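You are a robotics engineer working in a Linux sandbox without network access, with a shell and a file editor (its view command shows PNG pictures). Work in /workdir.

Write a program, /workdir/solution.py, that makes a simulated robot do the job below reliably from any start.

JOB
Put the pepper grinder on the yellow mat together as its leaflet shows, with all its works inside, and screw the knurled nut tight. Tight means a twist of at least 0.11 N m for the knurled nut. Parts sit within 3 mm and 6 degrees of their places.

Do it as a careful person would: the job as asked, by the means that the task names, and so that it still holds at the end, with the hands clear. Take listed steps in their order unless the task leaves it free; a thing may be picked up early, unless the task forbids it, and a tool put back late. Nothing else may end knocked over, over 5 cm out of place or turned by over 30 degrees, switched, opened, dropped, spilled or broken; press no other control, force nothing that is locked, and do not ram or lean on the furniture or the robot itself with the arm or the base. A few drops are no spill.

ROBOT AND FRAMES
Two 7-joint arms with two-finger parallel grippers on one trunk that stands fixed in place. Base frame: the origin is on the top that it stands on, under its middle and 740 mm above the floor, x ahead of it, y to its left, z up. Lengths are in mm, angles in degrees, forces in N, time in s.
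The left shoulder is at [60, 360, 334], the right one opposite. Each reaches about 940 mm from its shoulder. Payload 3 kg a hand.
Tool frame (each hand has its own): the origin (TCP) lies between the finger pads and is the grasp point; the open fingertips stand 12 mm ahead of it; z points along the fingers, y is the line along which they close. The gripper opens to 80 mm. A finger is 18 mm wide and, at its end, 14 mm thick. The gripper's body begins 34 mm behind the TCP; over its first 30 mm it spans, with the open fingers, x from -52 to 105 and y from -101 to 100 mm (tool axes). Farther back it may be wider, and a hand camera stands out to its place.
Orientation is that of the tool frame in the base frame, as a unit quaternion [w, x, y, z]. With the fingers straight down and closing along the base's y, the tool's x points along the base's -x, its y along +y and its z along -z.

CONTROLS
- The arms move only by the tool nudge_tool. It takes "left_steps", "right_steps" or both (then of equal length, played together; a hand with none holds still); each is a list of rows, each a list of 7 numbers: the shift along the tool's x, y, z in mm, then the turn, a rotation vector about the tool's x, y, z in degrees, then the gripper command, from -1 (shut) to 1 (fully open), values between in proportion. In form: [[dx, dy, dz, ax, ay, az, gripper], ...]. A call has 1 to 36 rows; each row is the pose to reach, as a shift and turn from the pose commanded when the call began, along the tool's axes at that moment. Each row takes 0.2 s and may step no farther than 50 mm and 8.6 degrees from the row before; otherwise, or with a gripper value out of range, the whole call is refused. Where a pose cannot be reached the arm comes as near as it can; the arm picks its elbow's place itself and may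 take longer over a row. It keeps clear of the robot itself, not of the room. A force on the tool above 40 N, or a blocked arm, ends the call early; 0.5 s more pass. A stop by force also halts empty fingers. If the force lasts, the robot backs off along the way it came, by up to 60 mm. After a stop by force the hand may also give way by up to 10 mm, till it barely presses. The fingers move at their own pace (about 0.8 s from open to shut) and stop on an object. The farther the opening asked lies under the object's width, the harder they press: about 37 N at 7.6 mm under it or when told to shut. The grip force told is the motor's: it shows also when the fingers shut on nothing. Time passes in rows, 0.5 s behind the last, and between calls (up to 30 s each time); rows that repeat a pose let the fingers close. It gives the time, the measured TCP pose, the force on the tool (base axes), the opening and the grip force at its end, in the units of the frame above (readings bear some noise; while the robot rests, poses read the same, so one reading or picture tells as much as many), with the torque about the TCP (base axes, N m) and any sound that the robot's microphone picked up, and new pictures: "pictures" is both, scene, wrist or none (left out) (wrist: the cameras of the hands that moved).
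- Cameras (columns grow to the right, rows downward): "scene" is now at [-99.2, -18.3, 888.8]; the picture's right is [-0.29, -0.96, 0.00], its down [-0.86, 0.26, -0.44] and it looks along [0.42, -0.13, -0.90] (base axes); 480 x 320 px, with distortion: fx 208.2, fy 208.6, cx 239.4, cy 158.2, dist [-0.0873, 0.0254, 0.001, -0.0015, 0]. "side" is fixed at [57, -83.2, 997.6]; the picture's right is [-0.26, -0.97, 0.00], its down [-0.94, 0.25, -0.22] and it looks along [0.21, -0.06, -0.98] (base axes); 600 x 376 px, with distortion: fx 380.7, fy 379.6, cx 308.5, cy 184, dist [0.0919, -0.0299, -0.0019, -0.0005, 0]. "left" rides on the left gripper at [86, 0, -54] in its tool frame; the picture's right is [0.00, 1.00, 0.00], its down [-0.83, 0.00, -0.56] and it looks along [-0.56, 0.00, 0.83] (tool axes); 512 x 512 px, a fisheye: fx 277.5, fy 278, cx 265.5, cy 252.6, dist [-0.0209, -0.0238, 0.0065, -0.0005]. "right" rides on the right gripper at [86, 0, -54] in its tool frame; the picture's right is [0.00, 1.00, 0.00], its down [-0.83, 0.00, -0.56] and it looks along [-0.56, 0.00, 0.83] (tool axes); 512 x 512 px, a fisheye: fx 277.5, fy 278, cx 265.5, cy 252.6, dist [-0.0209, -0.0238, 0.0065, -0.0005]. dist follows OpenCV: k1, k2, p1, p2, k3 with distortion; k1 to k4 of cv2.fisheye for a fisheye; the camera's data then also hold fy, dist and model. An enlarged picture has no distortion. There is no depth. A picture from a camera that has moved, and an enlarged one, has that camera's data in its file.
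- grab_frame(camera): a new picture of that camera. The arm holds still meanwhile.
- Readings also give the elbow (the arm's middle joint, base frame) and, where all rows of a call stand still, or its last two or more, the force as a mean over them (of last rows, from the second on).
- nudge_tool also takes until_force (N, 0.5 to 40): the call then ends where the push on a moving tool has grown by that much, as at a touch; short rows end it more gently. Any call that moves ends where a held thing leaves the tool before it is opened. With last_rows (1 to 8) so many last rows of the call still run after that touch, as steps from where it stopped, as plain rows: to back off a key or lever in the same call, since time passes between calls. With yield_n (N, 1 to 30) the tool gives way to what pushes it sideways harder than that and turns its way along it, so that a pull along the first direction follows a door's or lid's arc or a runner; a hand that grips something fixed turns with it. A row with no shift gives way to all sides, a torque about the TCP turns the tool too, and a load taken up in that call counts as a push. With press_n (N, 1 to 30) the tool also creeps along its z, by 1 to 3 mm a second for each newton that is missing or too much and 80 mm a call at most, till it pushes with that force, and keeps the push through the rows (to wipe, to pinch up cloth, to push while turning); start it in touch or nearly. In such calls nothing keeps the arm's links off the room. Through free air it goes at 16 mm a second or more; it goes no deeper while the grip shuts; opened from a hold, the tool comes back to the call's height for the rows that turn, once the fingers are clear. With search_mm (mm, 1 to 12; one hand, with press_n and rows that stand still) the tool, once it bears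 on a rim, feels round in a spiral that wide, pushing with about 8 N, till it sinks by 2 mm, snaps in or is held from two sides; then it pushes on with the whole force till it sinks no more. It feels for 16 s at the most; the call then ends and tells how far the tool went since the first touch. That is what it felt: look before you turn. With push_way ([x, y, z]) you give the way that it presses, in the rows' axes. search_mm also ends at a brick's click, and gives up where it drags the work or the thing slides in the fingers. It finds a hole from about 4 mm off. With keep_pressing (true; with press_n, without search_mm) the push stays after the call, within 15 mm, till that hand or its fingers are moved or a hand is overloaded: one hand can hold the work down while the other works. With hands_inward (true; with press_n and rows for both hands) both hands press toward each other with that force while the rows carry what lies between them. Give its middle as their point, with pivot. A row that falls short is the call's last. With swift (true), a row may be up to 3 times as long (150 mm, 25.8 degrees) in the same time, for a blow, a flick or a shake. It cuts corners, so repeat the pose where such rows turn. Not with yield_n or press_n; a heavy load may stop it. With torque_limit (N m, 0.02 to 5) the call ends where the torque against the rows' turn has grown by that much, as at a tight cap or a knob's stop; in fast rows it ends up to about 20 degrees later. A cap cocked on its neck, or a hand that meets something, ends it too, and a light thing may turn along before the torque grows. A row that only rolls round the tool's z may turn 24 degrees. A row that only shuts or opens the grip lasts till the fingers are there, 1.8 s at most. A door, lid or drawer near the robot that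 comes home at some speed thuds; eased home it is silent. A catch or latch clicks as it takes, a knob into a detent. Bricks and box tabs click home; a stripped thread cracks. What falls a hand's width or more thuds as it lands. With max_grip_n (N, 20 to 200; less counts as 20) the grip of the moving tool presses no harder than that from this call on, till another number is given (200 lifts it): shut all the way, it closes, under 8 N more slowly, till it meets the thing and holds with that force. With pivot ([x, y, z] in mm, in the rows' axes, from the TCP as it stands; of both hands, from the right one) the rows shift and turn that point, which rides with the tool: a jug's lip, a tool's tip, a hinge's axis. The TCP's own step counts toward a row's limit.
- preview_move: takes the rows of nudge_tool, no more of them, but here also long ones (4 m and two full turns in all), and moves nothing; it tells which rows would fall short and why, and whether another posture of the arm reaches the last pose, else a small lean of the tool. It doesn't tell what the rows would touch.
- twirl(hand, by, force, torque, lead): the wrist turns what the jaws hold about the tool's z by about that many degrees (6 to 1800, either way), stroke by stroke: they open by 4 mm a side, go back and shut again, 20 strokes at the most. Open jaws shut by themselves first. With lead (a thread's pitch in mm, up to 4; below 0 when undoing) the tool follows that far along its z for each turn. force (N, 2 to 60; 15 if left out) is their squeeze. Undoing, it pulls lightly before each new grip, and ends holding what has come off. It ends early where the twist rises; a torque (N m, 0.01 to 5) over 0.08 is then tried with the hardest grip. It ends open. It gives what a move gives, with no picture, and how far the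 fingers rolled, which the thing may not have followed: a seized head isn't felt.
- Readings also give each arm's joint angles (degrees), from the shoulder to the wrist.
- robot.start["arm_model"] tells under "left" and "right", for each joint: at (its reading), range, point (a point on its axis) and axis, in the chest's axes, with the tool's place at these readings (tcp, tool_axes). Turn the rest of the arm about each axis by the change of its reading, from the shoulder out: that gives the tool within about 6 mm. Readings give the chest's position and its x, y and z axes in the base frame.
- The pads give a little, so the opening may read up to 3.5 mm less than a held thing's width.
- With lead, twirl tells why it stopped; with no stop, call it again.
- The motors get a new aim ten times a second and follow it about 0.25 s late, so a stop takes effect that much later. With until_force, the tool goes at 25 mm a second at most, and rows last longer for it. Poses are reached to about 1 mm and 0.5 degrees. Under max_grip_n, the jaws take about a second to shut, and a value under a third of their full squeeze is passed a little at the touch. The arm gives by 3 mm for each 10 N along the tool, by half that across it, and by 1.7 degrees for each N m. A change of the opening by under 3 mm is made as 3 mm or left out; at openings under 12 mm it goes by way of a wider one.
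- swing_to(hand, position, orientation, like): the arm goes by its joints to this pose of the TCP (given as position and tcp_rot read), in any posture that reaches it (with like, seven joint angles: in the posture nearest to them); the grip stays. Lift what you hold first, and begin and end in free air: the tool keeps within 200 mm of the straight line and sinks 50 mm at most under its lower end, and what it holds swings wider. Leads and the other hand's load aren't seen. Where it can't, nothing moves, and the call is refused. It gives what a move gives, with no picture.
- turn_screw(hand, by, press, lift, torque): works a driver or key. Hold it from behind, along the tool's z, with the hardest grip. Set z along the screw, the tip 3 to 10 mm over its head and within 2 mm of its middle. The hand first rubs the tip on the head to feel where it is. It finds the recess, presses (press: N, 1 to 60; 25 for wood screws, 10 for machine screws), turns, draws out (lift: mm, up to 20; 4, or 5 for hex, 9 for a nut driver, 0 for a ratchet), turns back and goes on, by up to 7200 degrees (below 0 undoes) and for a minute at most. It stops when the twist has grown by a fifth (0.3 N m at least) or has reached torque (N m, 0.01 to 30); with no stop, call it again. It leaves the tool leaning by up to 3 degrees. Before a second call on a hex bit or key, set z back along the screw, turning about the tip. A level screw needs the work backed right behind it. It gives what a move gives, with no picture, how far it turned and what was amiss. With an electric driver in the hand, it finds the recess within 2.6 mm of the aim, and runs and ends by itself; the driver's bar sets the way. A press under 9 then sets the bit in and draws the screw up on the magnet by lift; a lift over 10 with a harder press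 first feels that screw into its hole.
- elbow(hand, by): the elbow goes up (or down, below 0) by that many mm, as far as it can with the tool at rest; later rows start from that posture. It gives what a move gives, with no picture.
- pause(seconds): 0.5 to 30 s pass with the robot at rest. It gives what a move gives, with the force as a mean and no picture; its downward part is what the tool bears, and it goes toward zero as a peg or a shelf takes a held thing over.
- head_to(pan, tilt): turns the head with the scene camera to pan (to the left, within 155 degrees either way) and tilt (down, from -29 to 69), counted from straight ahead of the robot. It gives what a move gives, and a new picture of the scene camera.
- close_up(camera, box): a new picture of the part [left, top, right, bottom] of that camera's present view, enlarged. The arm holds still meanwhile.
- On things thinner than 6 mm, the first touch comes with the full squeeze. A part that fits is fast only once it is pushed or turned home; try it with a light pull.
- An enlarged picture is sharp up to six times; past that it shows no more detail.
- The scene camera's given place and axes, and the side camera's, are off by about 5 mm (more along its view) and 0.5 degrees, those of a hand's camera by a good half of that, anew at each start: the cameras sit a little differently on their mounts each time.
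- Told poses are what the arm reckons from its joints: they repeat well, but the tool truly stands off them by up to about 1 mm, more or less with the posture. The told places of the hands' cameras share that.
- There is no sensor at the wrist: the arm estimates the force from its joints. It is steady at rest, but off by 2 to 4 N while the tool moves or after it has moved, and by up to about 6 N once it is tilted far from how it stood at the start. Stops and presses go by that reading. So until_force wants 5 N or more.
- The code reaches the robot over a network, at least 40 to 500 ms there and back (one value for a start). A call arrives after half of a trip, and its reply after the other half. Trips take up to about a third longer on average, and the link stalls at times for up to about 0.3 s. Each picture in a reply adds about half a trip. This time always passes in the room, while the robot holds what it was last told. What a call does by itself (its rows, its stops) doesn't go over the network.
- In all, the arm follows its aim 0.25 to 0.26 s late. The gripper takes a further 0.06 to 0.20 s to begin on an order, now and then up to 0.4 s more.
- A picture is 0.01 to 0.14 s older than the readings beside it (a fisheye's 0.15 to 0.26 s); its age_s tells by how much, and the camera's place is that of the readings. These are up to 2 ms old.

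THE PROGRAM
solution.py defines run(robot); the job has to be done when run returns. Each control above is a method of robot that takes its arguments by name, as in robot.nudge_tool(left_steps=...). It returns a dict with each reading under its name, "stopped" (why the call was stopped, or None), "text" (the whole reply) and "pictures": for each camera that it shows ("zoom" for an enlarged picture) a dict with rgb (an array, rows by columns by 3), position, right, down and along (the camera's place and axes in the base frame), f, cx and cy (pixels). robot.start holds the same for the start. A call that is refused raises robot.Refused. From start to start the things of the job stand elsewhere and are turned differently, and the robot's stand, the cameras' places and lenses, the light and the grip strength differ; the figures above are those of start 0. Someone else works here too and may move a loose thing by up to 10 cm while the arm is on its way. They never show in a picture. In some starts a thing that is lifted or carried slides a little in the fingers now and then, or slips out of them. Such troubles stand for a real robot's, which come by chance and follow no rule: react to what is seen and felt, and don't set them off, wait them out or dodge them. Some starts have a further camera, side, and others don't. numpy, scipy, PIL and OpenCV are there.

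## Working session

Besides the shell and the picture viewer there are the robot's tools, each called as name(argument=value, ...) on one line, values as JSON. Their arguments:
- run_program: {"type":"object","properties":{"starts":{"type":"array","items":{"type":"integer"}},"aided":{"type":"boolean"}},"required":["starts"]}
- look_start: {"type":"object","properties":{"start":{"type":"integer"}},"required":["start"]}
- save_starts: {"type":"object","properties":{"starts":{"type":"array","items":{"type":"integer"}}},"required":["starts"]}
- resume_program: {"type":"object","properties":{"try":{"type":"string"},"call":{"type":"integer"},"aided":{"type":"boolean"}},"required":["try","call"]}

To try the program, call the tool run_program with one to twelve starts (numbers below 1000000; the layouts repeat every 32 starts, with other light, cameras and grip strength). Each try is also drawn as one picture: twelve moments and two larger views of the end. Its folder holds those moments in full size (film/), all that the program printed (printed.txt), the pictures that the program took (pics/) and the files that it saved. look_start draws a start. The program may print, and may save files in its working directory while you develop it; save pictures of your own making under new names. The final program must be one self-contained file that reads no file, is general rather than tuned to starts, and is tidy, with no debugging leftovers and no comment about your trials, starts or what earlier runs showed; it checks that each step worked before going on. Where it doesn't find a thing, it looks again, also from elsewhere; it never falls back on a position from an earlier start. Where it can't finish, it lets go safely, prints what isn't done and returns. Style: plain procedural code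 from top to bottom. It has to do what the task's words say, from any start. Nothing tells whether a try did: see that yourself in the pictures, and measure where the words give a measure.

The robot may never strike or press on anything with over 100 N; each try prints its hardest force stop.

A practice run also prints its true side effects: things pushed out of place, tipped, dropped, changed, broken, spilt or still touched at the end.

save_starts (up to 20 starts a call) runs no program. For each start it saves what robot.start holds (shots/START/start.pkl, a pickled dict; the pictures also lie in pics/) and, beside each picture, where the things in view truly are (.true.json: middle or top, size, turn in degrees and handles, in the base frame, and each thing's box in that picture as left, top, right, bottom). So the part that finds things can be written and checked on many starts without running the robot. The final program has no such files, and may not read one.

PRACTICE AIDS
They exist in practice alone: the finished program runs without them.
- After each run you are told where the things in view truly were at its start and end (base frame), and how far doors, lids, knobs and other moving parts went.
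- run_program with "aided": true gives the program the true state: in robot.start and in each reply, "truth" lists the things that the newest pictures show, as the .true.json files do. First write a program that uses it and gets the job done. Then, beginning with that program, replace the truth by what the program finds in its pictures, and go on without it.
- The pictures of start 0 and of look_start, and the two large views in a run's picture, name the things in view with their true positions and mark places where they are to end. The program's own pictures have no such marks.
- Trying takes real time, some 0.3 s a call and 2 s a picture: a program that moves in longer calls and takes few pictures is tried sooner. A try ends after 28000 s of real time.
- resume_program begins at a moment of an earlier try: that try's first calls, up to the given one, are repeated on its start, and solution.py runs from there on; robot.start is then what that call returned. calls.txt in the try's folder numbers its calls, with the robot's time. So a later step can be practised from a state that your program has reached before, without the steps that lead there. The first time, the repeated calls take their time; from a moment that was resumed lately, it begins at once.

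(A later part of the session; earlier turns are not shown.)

View /workdir/m.png

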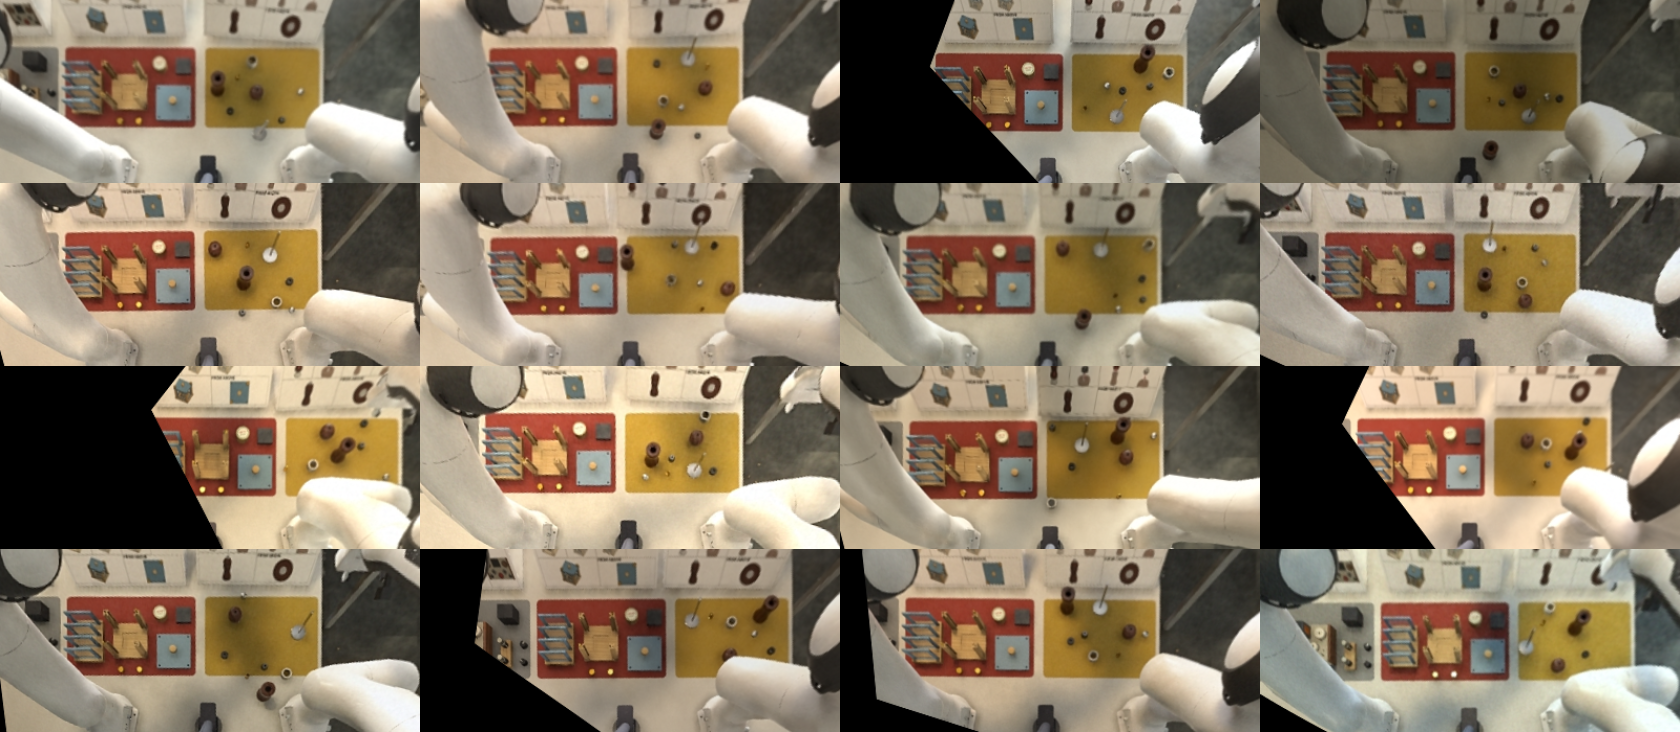

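```bash
cd /workdir; ls; ls src; wc -l src/*; cat src/00_head.py src/10_kin.py
```

```text
build.sh
dev.py
dims.py
e1.py
e2.py
e3.py
e4.py
e5.py
e6.py
e7.py
geo14.pkl
kin.py
last.sh
lay.py
lib0.py
lib1.py
m.png
m1.png
mk.sh
mont.py
pics
prof.py
r1.py
runs
shots
showlog.py
solution.py
src
start0
summ.py
t1.py
t2.py
t3.py
tk.py
vis.py
00_head.py
10_kin.py
20_move.py
30_fit.py
50_hand.py
85_dbg.txt
90_test.py
91_creep.py
92_head.txt
92_res.py
   51 src/00_head.py
  176 src/10_kin.py
   88 src/20_move.py
  165 src/30_fit.py
  184 src/50_hand.py
   40 src/85_dbg.txt
   30 src/90_test.py
   24 src/91_creep.py
   18 src/92_head.txt
   40 src/92_res.py
  816 total
"""Puts the pepper grinder together: spindle, cone, ring, spring, body, guide bush, head, knurled nut.

Lengths are in mm and angles in degrees. A part's pose is [x, y, z of its foot, lean about x, lean about y, yaw].
"""
from types import SimpleNamespace

import cv2
import numpy as np
from scipy.spatial.transform import Rotation as Rot

UP = np.array([0.0, 0.0, 1.0])

# Outlines and rims are (radius, height) pairs; "square" is half the side of a square hole and its height.
SHAPES = {
    "spindle": dict(profile=[(3.0, 126.0), (3.0, 133.0), (2.0, 134.0)], rims=[(2.0, 134.0)]),
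    "cone": dict(profile=[(12.9, 0), (12.9, 7.5), (8.3, 17)], rims=[(8.3, 17)], square=(3.49, 17)),
    "ring": dict(profile=[(17.8, 0), (19, 1.2), (19, 17.3), (17.8, 18.5)], rims=[(13.6, 18.5), (17.8, 18.5)]),
    "spring": dict(profile=[(6.7, 0.5), (6.7, 19.2)], rims=[(5.2, 19.6)]),
    "body": dict(profile=[(26, 0), (27, 2), (27, 14), (25, 78), (25, 84.5), (24, 86)], rims=[(13.85, 86)]),
    "bush": dict(profile=[(12.6, 0), (13.6, 1), (13.6, 10.4), (12.6, 11.4)], rims=[(4.82, 11.4)]),
    "head": dict(profile=[(22, 0), (24, 3), (25.9, 12), (26, 19), (24.5, 25), (22.6, 30), (17, 34.3), (12, 36.2)],
                 rims=[], square=(3.49, 36.2)),
    "nut": dict(profile=[(8.3, 0), (10.5, 3), (10.5, 13), (7.7, 15.8), (3, 17.2)], rims=[]),
}
FOOT_RADIUS, FOOT_HEIGHT, SHAFT_HALF, SHOULDER, TIP = 26.85, 5.0, 3.21, 124.5, 134.0
CORNERS = np.array([[1, 1], [-1, 1], [-1, -1], [1, -1]])

# Width at the grip, height of the fingertips over the part's foot, and height of its foot in the grinder.
WIDTH = dict(spindle=7, cone=26, ring=38, spring=13.5, body=50, bush=27, head=52, nut=20.5)
FINGERTIPS = dict(spindle=96, cone=2, ring=3, spring=3, body=73, bush=2.5, head=7, nut=3)
SEAT = dict(cone=5.7, ring=5.5, spring=22.5, body=5.8, bush=86.4, head=91.7, nut=127.8)
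LOWEST = dict(bush=89.5)
JAW_ROOM, GRIP, FREE_AIR = 18, 30, 200
PROBES = [(0, 0, 0), (0, 0, 0), (1.2, 0, 3), (-1.2, 0, -3), (0, 1.2, 6), (0, -1.2, -6)]

# The hand without its fingers, as boxes in the tool frame: palm, side box, camera, its bracket, wrist, knob, cable.
HAND_BOXES = [[(-19, -102, -55), (19, 102, -34)], [(-24, -102, -100), (24, 102, -50)], [(-52, -16, -82), (-24, 16, -36)],
              [(68, -16, -74), (105, 16, -36)], [(24, -8, -95), (70, 8, -62)], [(-42, -42, -215), (42, 42, -95)],
              [(0, -88, -140), (75, 0, -95)], [(-8, 40, -115), (8, 105, -90)]]
CAMERA_PLACE = np.array([86.3, 0, -54.7])
CAMERA_AXES = np.array([[0, 1, 0], [-0.8267, 0, -0.5627], [-0.5627, 0, 0.8267]])


class GiveUp(Exception):
    """The job can't be finished."""


class Retry(Exception):
    """A step went wrong; it is begun anew after another look round."""


# ---------------------------------------------------------------- kinematics

def spin(yaw):
    return Rot.from_euler("z", yaw, degrees=True).as_matrix()


def tool_axes(yaw, lean=0):
    """Fingers down with the camera behind them, seen along yaw; a lean tips the fingers ahead and the camera down."""
    return spin(yaw) @ Rot.from_euler("y", -lean, degrees=True).as_matrix() @ np.diag([-1.0, 1.0, -1.0])


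def turn_of(angles):
    """Rotation of a part from its two leans and its yaw."""
    return Rot.from_rotvec([angles[0], angles[1], 0], degrees=True).as_matrix() @ spin(angles[2])


def pose_of(position, rot):
    """A part's pose from the place of its foot and its rotation."""
    sideways = np.cross(UP, rot[:, 2])
    lean = sideways / max(np.linalg.norm(sideways), 1e-9) * np.degrees(np.arccos(np.clip(rot[2, 2], -1, 1)))
    flat = turn_of([lean[0], lean[1], 0]).T @ rot
    return np.array([*position, lean[0], lean[1], np.degrees(np.arctan2(flat[1, 0], flat[0, 0]))])


def chain(arm, q):
    """Joint points, joint axes, TCP and tool axes (base frame) for each row of joint angles."""
    rot, shift = np.tile(arm.chest_axes, (len(q), 1, 1)), np.tile(arm.chest, (len(q), 1))
    points, axes = [], []
    for i in range(7):
        point, axis = arm.model["point"][i], arm.model["axis"][i]
        points.append(rot @ point + shift)
        axes.append(rot @ axis)
        turn = Rot.from_rotvec(np.outer(q[:, i] - arm.model["at"][i], axis), degrees=True).as_matrix()
        shift = shift + np.einsum("nij,nj->ni", rot, point - turn @ point)
        rot = rot @ turn
    return np.stack(points, 1), np.stack(axes, 1), rot @ arm.model["tcp"] + shift, rot @ arm.model["tool_axes"].T


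def strain(arm, q):
    """How awkward postures are (twisted links, joints near their ends), and the gradient of that."""
    low, high = arm.model["range"].T
    twist = np.array([0, 0, 1 / 60, 0, 1 / 90, 0, 0]) ** 2
    room = np.array([20, 20, 20, 14, 20, 18, 25])
    under, over = np.maximum(0, low + room - q) / 10, np.maximum(0, q - high + room) / 10
    return (twist * q ** 2 + under ** 2 + over ** 2).sum(1), 2 * twist * q + (over - under) / 5


def solve_joints(arm, q, position, rot, rounds, ease=60):
    """Brings each row of joint angles to its pose, easing its strain on the way; tells which rows got there."""
    low, high = arm.model["range"].T
    for k in range(rounds):
        points, axes, tcp, tool = chain(arm, q)
        miss = np.hstack([(position - tcp) / 300, Rot.from_matrix(rot @ tool.transpose(0, 2, 1)).as_rotvec()])
        jac = np.concatenate([np.cross(axes, tcp[:, None] - points) / 300, axes], 2).transpose(0, 2, 1)
        drift = np.radians(np.clip(-ease * strain(arm, q)[1], -6, 6)) * (k < rounds - 8)
        want = miss - np.einsum("nij,nj->ni", jac, drift)
        gram = jac @ jac.transpose(0, 2, 1) + 1e-3 * np.eye(6)
        step = np.degrees(drift + np.einsum("nji,nj->ni", jac, np.linalg.solve(gram, want[..., None])[..., 0]))
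        q = np.clip(q + step / np.maximum(1, np.abs(step).max(1, keepdims=True) / 20), low + 2, high - 2)
    return q, np.abs(miss).max(1) < 0.004


def follow(arm, paths, rots):
    """Postures along straight tool paths (n, points, 3), each at a fixed orientation.

    Returns, for every way found, the path's index, its postures and their worst strain.
    """
    away = paths[:, -1] - arm.shoulder
    facing = np.degrees(np.arctan2(away[:, 1], away[:, 0])) * arm.model["axis"][0][2]
    seeds = [(swing, wrist, roll) for swing, wrist in ((0, 0), (25, 130), (-25, -130)) for roll in (-130, 40)]
    index = np.repeat(np.arange(len(paths)), len(seeds))
    q = np.array([[ahead - swing, 20, swing, 135, wrist, 20, roll] for ahead in facing for swing, wrist, roll in seeds], float)
    q, reached = solve_joints(arm, q, paths[index, -1], rots[index], 45)
    index, track = index[reached], q[reached][:, None]
    for k in range(paths.shape[1] - 2, -1, -1):
        if len(index) == 0:
            break
        q, reached = solve_joints(arm, track[:, 0], paths[index, k], rots[index], 12, 20)
        reached &= np.abs(q - track[:, 0]).max(1) < 35
        index, track = index[reached], np.concatenate([q[:, None], track], 1)[reached]
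    return index, track, strain(arm, track.reshape(-1, 7))[0].reshape(track.shape[:2]).max(1)


# ---------------------------------------------------------------- keeping clear of the room

def size_of(name):
    """Largest radius and height of a part."""
    profile = np.array(SHAPES[name]["profile"])
    return (FOOT_RADIUS if name == "spindle" else profile[:, 0].max()), profile[-1, 1]


def circle(radius, height, count):
    angle = np.arange(count) * 2 * np.pi / count
    return np.column_stack([radius * np.cos(angle), radius * np.sin(angle), np.full(count, height)])


def column(radius, low, high):
    """Points on an upright cylinder."""
    heights = np.linspace(low, high, int((high - low) / 12) + 2)
    return np.vstack([circle(radius, height, max(6, int(radius * 0.7))) for height in heights])


def surface(name, pose):
    """Points on a part."""
    if name == "spindle":
        points = np.vstack([column(FOOT_RADIUS, 0, FOOT_HEIGHT), column(4.5, 0, SHOULDER), column(3, SHOULDER, TIP)])
    else:
        points = column(size_of(name)[0], 0, size_of(name)[1])
    return points @ turn_of(pose[3:]).T + pose[:3]


def obstacles(job, without=None):
    """Points on all the parts, save the one named and the one in the hand."""
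    return np.vstack([surface(name, pose) for name, pose in job.places.items() if name != without] + [[[0, 0, -999]]])


def hand_boxes(opening):
    fingers = [[(-9, opening / 2, -7), (9, opening / 2 + 15, 12)], [(-12, opening / 2 + 4, -36), (12, opening / 2 + 29, -7)]]
    mirrored = [[(a[0], -b[1], a[2]), (b[0], -a[1], b[2])] for a, b in fingers]
    return np.array(fingers + mirrored + HAND_BOXES, float)


def gap_to_points(path, rot, boxes, points):
    """Least distance of boxes in the tool frame from some points, while the tool goes along a path."""
    local = ((points - np.reshape(path, (-1, 1, 3))) @ rot).reshape(-1, 3)
    local = local[((local > boxes[:, 0].min(0) - 40) & (local < boxes[:, 1].max(0) + 40)).all(1)]
    beyond = np.maximum(boxes[:, 0, None] - local, local - boxes[:, 1, None])
    return (np.linalg.norm(np.maximum(beyond, 0), axis=2) + np.minimum(beyond.max(2), 0)).min(initial=40)


def gap_to_leaflet(job, points):
    """Distance of points from the leaflet, a sheet that leans back from its foot behind the mat."""
    ahead = (job.leaflet_x + 0.5 * points[..., 2] - points[..., 0]) * 0.89
    return np.maximum(ahead, points[..., 2] - 270)


def hand_gap(job, path, rot, boxes, points):
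    """Least gap that a hand and its load keep from the parts, the leaflet and the table."""
    picks = np.array([[a, b, c] for a in (0, 1) for b in (0, 1) for c in (0, 1)])
    corners = boxes[:, picks, np.arange(3)] @ rot.T + path[:, None, None]
    return min(gap_to_points(path, rot, boxes, points), gap_to_leaflet(job, corners).min(),
               corners[:, 4:4 + len(HAND_BOXES), :, 2].min())


def forearm_gap(job, arm, postures, points):
    joints = chain(arm, postures)[0]
    wrist = np.stack([joints[:, 6], joints[:, 5], (2 * joints[:, 5] + joints[:, 3]) / 3], 1).reshape(-1, 3)
    return min(gap_to_leaflet(job, wrist).min(), wrist[:, 2].min() - 10, np.linalg.norm(wrist[:, None] - points, axis=2).min()) - 65


def way_down(arm, stops, rot, top):
    """A tool path from free air, at the height top, through some stops. It starts farther out if the arm is cramped."""
    wrist = (stops[0] - 207 * rot[:, 2] - arm.shoulder) * [1, 1, 0]
    start = stops[0] + wrist * max(0, 340 / np.linalg.norm(wrist) - 1) + max(0, top - stops[0][2]) * UP
    return np.vstack([np.linspace(start, stops[0], 5, endpoint=False), stops])


def rank(job, arm, ways, boxes, points):
    """The ways (each with a path, a rot and a cost) that the arm can go without touching anything, the best first."""
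    base = column(72, 0, 300) + arm.shoulder * [1, 1, 0]
    for way in ways:
        way.gap = hand_gap(job, way.path, way.rot, boxes, np.vstack([points, base]))
    ways = [way for way in ways if way.gap > 3]
    if not ways:
        return []
    index, tracks, strains = follow(arm, np.array([way.path for way in ways]), np.array([way.rot for way in ways]))
    ranked = []
    for k in np.unique(index):
        way, easiest = ways[k], np.where(index == k, strains, np.inf).argmin()
        way.posture, way.gap = tracks[easiest, 0], min(way.gap, forearm_gap(job, arm, tracks[easiest], points))
        way.cost += strains[easiest] + (max(0, 22 - way.gap) / 7) ** 2
        if way.gap > 3:
            ranked.append(way)
    return sorted(ranked, key=lambda way: way.cost)
```

```bash
cd /workdir; cat src/20_move.py src/30_fit.py
```

```text
# ---------------------------------------------------------------- moving the arms

def take_readings(job, reply):
    for arm in job.arms.values():
        if arm.name + "_position" in reply:
            arm.position = np.array(reply[arm.name + "_position"], float)
            arm.measured_rot = Rot.from_quat(np.roll(reply[arm.name + "_tcp_rot"], -1)).as_matrix()
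            arm.joints = np.array(reply[arm.name + "_joint angles"], float)
            arm.force = np.array(reply[arm.name + "_ft_force"], float)
            arm.torque = np.array(reply[arm.name + "_wrist_torque"], float)
            arm.opening = reply[arm.name + "_opening"]
    return reply


def make_job(robot):
    """The state that the steps share. An arm's aim and rot are its commanded pose."""
    start = robot.start
    job = SimpleNamespace(robot=robot, arms={}, places={}, done=[], mat=None, leaflet_x=np.inf)
    for name in ("right", "left"):
        model = {key: np.array(value, float) for key, value in start["arm_model"][name].items()}
        chest, chest_axes = np.array(start["chest position"], float), np.array(start["chest axes"], float).T
        job.arms[name] = SimpleNamespace(name=name, model=model, chest=chest, chest_axes=chest_axes, jaws=80.0, load=None,
                                         shoulder=chest + chest_axes @ model["point"][0], lens=start["pictures"][name],
                                         mount=np.zeros(6), calibrated=False)
    take_readings(job, start)
    for arm in job.arms.values():
        arm.aim, arm.rot = arm.position, arm.measured_rot
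    return job


def row_to(arm, position, rot):
    turn = Rot.from_matrix(arm.rot.T @ rot).as_rotvec(degrees=True)
    return [*map(float, (position - arm.aim) @ arm.rot), *map(float, turn), float(arm.jaws / 40 - 1)]


def slide(job, arm, position, rot=None, step=30, **options):
    """Moves the tool along a straight line. Tells whether it got there."""
    rot = arm.rot if rot is None else rot
    position, begin = np.array(position, float), arm.aim
    last = np.array(row_to(arm, position, rot))
    count = int(max(1, np.ceil(np.linalg.norm(last[:3]) / step), np.ceil(np.linalg.norm(last[3:6]) / 7)))
    count = min(count, 36)
    rows = [[*map(float, last[:6] * (k + 1) / count), float(last[6])] for k in range(count)]
    reply = take_readings(job, job.robot.nudge_tool(**{arm.name + "_steps": rows}, **options))
    strayed = np.linalg.norm(arm.position - position) > 5 or Rot.from_matrix(rot.T @ arm.measured_rot).magnitude() > 0.04
    if not reply["stopped"] and not strayed:
        arm.aim, arm.rot = position, rot
        return True
    line = position - begin
    arm.aim = begin + line * np.dot(arm.position - begin, line) / max(np.dot(line, line), 1e-6)
    if np.linalg.norm(arm.aim - arm.position) > 3 or Rot.from_matrix(arm.rot.T @ arm.measured_rot).magnitude() > 0.015:
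        arm.aim, arm.rot = arm.position, arm.measured_rot
    return False


def set_jaws(job, arm, opening, **options):
    arm.jaws = float(np.clip(opening, 0, 80))
    take_readings(job, job.robot.nudge_tool(**{arm.name + "_steps": [row_to(arm, arm.aim, arm.rot)] * 2}, **options))


def in_reach(job, arm, path):
    """Asks the robot whether the tool can follow a path from where it stands."""
    rows = [row_to(arm, position, arm.rot) for position in path]
    return "fall short" not in job.robot.preview_move(**{arm.name + "_steps": rows})["text"]


def swing(job, arm, position, rot, posture):
    """Goes by the joints to a pose in free air. Tells whether it got there."""
    orientation = np.roll(Rot.from_matrix(rot).as_quat(), 1)
    try:
        reply = job.robot.swing_to(hand=arm.name, position=[*map(float, position)], orientation=[*map(float, orientation)],
                                   like=[*map(float, posture)])
    except job.robot.Refused:
        return False
    take_readings(job, reply)
    arrived = np.linalg.norm(arm.position - position) < 5 and Rot.from_matrix(rot.T @ arm.measured_rot).magnitude() < 0.04
    arm.aim, arm.rot = (np.array(position, float), rot) if arrived else (arm.position, arm.measured_rot)
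    return arrived


def enter(job, arm, ways):
    """Goes to the start of the first of these ways that the robot itself finds in reach, and returns that way."""
    for way in ways[:8]:
        if swing(job, arm, way.path[0], way.rot, way.posture) and in_reach(job, arm, way.path[1:]):
            return way
    return None


# ---------------------------------------------------------------- fitting a part to pictures

def mounted(view, mount):
    """Place and axes of a hand camera, corrected by how it sits on its mount."""
    return view.position + mount[:3] @ view.axes, Rot.from_rotvec(mount[3:], degrees=True).as_matrix() @ view.axes


def project(view, mount, points):
    position, axes = mounted(view, mount)
    seen = (points - position) @ axes.T
    return seen[..., :2] / seen[..., 2:] * view.f + view.centre


def segment(start, end, count):
    share = (np.arange(count)[:, None] + 1) / (count + 1)
    return start + share * (np.array(end) - start), np.tile(np.array(end) - start, (count, 1))


def silhouette(profile, to_pixels):
    """Points and directions along the outline of a round part, leaving out hollow flanks."""
    cloud = np.vstack([circle(radius, height, 72) for radius, height in profile])
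    pixels = to_pixels(cloud)
    order = cv2.convexHull(pixels.astype(np.float32), returnPoints=False)[:, 0]
    order = np.append(order, order[0])
    length = np.append(0, np.cumsum(np.linalg.norm(np.diff(pixels[order], axis=0), axis=1)))
    at = np.linspace(0, length[-1], 90, endpoint=False)
    k = np.searchsorted(length, at, side="right") - 1
    along = cloud[order[k + 1]] - cloud[order[k]]
    points = cloud[order[k]] + along * ((at - length[k]) / (length[k + 1] - length[k]))[:, None]
    solid = np.abs(along[:, 2]) < 25
    return points[solid], along[solid], pixels[order]


def edges(name, pose, view, mount):
    """Points (in the part's frame) on the edges that a view shows of a part, and their normals in the picture."""
    shape, rot = SHAPES[name], turn_of(pose[3:])
    to_pixels = lambda points: project(view, mount, points @ rot.T + pose[:3])
    eye = (mounted(view, mount)[0] - pose[:3]) @ rot
    points, along, hull = silhouette(shape["profile"], to_pixels)
    pieces = [(points, along)]
    for radius, height in shape["rims"]:
        rim = circle(radius, height, 40)
        pieces.append((rim, np.cross([0, 0, 1], rim)))
    if "square" in shape:
        half, height = shape["square"]
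        pieces += [segment([*CORNERS[k] * half, height], [*CORNERS[k - 1] * half, height], 10) for k in range(4)]
    if name == "spindle":
        lower = [silhouette([(FOOT_RADIUS, 0.3), (FOOT_RADIUS, FOOT_HEIGHT)], to_pixels)[:2]]
        for k in range(4):
            corner, neighbour = CORNERS[k] * SHAFT_HALF, CORNERS[k - 1] * SHAFT_HALF
            lower.append(segment([*corner, SHOULDER], [*neighbour, SHOULDER], 10))
            if (CORNERS[k] * eye[:2] > SHAFT_HALF).any():
                lower.append(segment([*corner, SHOULDER], [*corner, SHOULDER - 24], 16))
        for points, along in lower:
            free = [cv2.pointPolygonTest(hull.astype(np.float32), tuple(p), True) < -2 for p in to_pixels(points)]
            pieces.append((points[free], along[free]))
    points, along = (np.vstack(column) for column in zip(*pieces))
    pixels = to_pixels(points)
    step = to_pixels(points + along * 0.01) - pixels
    normals = step[:, ::-1] * [1, -1] / np.linalg.norm(step, axis=1, keepdims=True)
    inside = ((pixels > 6) & (pixels < np.array(view.rgb.shape[1::-1]) - 7)).all(1)
    return points[inside], normals[inside]


def make_view(picture):
    rgb = picture["rgb"].astype(np.float32)
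    smooth = cv2.GaussianBlur(np.sqrt(rgb + 12), (0, 0), 1.1)
    slopes = [cv2.Sobel(smooth, cv2.CV_32F, *order, ksize=3) / 8 for order in ((1, 0), (0, 1))]
    grain = np.median(np.sqrt((slopes[0] ** 2 + slopes[1] ** 2).sum(2)))
    return SimpleNamespace(rgb=rgb, slopes=[slope / grain for slope in slopes], f=picture["f"],
                           position=np.array(picture["position"]), centre=np.array([picture["cx"], picture["cy"]]),
                           axes=np.array([picture["right"], picture["down"], picture["along"]]))


def contrast(view, pixels, normals):
    """Slope of the colours across and along edges at these pixels, in units of the picture's grain."""
    u, v = (np.ascontiguousarray(pixels[..., k], np.float32) for k in (0, 1))
    du, dv = (cv2.remap(slope, u, v, cv2.INTER_LINEAR) for slope in view.slopes)
    nu, nv = normals[:, None, None, 0], normals[:, None, None, 1]
    return np.linalg.norm(du * nu + dv * nv, axis=2), np.linalg.norm(du * nv - dv * nu, axis=2)


def find_edges(view, pixels, normals, reach):
    """How far along each normal the clearest near edge lies, and how sure that is (0 to 1)."""
    offsets = np.arange(-reach - 1, reach + 1.01, 0.5)
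    across, along = contrast(view, pixels[:, None] + offsets[:, None] * normals[:, None], normals)
    middle = across[:, 1:-1]
    sure = np.clip((middle - 1.5 * along[:, 1:-1] - 1) / 4, 0, None)
    merit = ((middle > across[:, :-2]) & (middle >= across[:, 2:])) * np.sqrt(np.minimum(sure, 4))
    best = (merit * np.exp(-(offsets[1:-1] / reach) ** 2 * 1.5)).argmax(1)
    rows = np.arange(len(pixels))
    before, peak, after = (across[rows, best + k] for k in range(3))
    between = np.clip((after - before) / (2 * (2 * peak - before - after) + 1e-6), -1, 1)
    return offsets[best + 1] + between / 2, np.minimum(merit[rows, best], 1) ** 2


def best_shift(view, pixels, normals, reach):
    """The shift of a whole outline, in pixels, that lays it best on the picture's edges."""
    steps = np.arange(-reach, reach + 1, 2.0)
    shifts = np.stack(np.meshgrid(steps, steps), -1).reshape(-1, 2)
    across, along = contrast(view, pixels[:, None] + shifts, normals)
    score = np.clip((across - 1.5 * along - 1) / 6, 0, 1).mean(0).reshape(len(steps), -1)
    return shifts[cv2.GaussianBlur(score.astype(np.float32), (0, 0), 1.0).argmax()]


def fit(name, views, pose, doubt, mount, mount_doubt=0.0):
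    """Fits a part's pose (x, y, z of its foot, two leans, yaw) to the edges in some views.

    The doubts are standard deviations of the guesses. Returns the pose, the mount, the share of the part's edges
    that was found in each view, and the pose's remaining doubt.
    """
    guess = np.concatenate([pose, mount, np.zeros(2 * len(views))])
    scales = [view.f / ((pose[:3] + [0, 0, SHAPES[name]["profile"][-1][1]] - view.position) @ view.axes[2]) for view in views]
    spread = np.concatenate([doubt, np.ones(6) * mount_doubt, np.repeat(scales, 2) * 0.1]) + 1e-6
    state = guess.copy()

    def pixels_of(state, k, points):
        return project(views[k], state[6:12], points @ turn_of(state[3:6]).T + state[:3]) + state[12 + 2 * k:14 + 2 * k]

    for round_, reach in enumerate((10, 10, 7, 5, 4, 3, 3, 3)):
        normal_matrix, pull, found = np.diag(spread ** -2.0), (guess - state) / spread ** 2, []
        for k, view in enumerate(views):
            points, normals = edges(name, state[:6], view, state[6:12])
            if len(points) < 10:
                found.append(0.0)
                continue
            pixels = pixels_of(state, k, points)
            shift = np.zeros(2)
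            if round_ == 0:
                shift = best_shift(view, pixels, normals, min(80, int(2.5 * scales[k] * np.hypot(spread[:2].max(), spread[6]))))
            miss, sure = find_edges(view, pixels + shift, normals, reach)
            weight = sure / (1 + (miss / (0.35 * reach)) ** 2) / (2.0 * (1 + reach / 3)) ** 2
            slope = np.zeros((len(points), len(state)))
            for i in [*range(12), 12 + 2 * k, 13 + 2 * k]:
                slope[:, i] = ((pixels_of(state + 0.01 * np.eye(len(state))[i], k, points) - pixels) * normals).sum(1) / 0.01
            normal_matrix += slope.T @ (slope * weight[:, None])
            pull += slope.T @ (weight * (miss + normals @ shift))
            found.append(float(np.mean(sure * (np.abs(miss) < 2))))
        state = state + np.linalg.solve(normal_matrix, pull)
    return SimpleNamespace(pose=state[:6], mount=state[6:12], found=np.array(found), shifts=state[12:].reshape(-1, 2),
                           doubt=np.sqrt(np.diag(np.linalg.inv(normal_matrix)))[:6])


def camera_of(arm):
    """Where a hand's camera is told to be."""
    return SimpleNamespace(position=arm.position + arm.rot @ CAMERA_PLACE, axes=CAMERA_AXES @ arm.rot.T)


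def fisheye_pixels(lens, position, axes, points):
    seen = (points - position) @ axes.T
    off = np.maximum(np.hypot(seen[..., 0], seen[..., 1]), 1e-9)
    angle = np.arctan2(off, seen[..., 2])
    bent = angle * (1 + sum(k * angle ** (2 * i + 2) for i, k in enumerate(lens["dist"])))
    return seen[..., :2] * (bent / off)[..., None] * [lens["f"], lens["fy"]] + [lens["cx"], lens["cy"]]


def close_look(job, arm, points):
    """An enlarged picture that shows these points."""
    pixels = fisheye_pixels(arm.lens, *mounted(camera_of(arm), arm.mount), points)
    half = np.clip(np.ptp(pixels, axis=0).max() / 2 + 12, 43, 200)
    middle = np.clip((pixels.min(0) + pixels.max(0)) / 2, half, 511 - half)
    box = [int(round(edge)) for edge in (*(middle - half), *(middle + half))]
    return make_view(job.robot.close_up(camera=arm.name, box=box)["pictures"]["zoom"])
```

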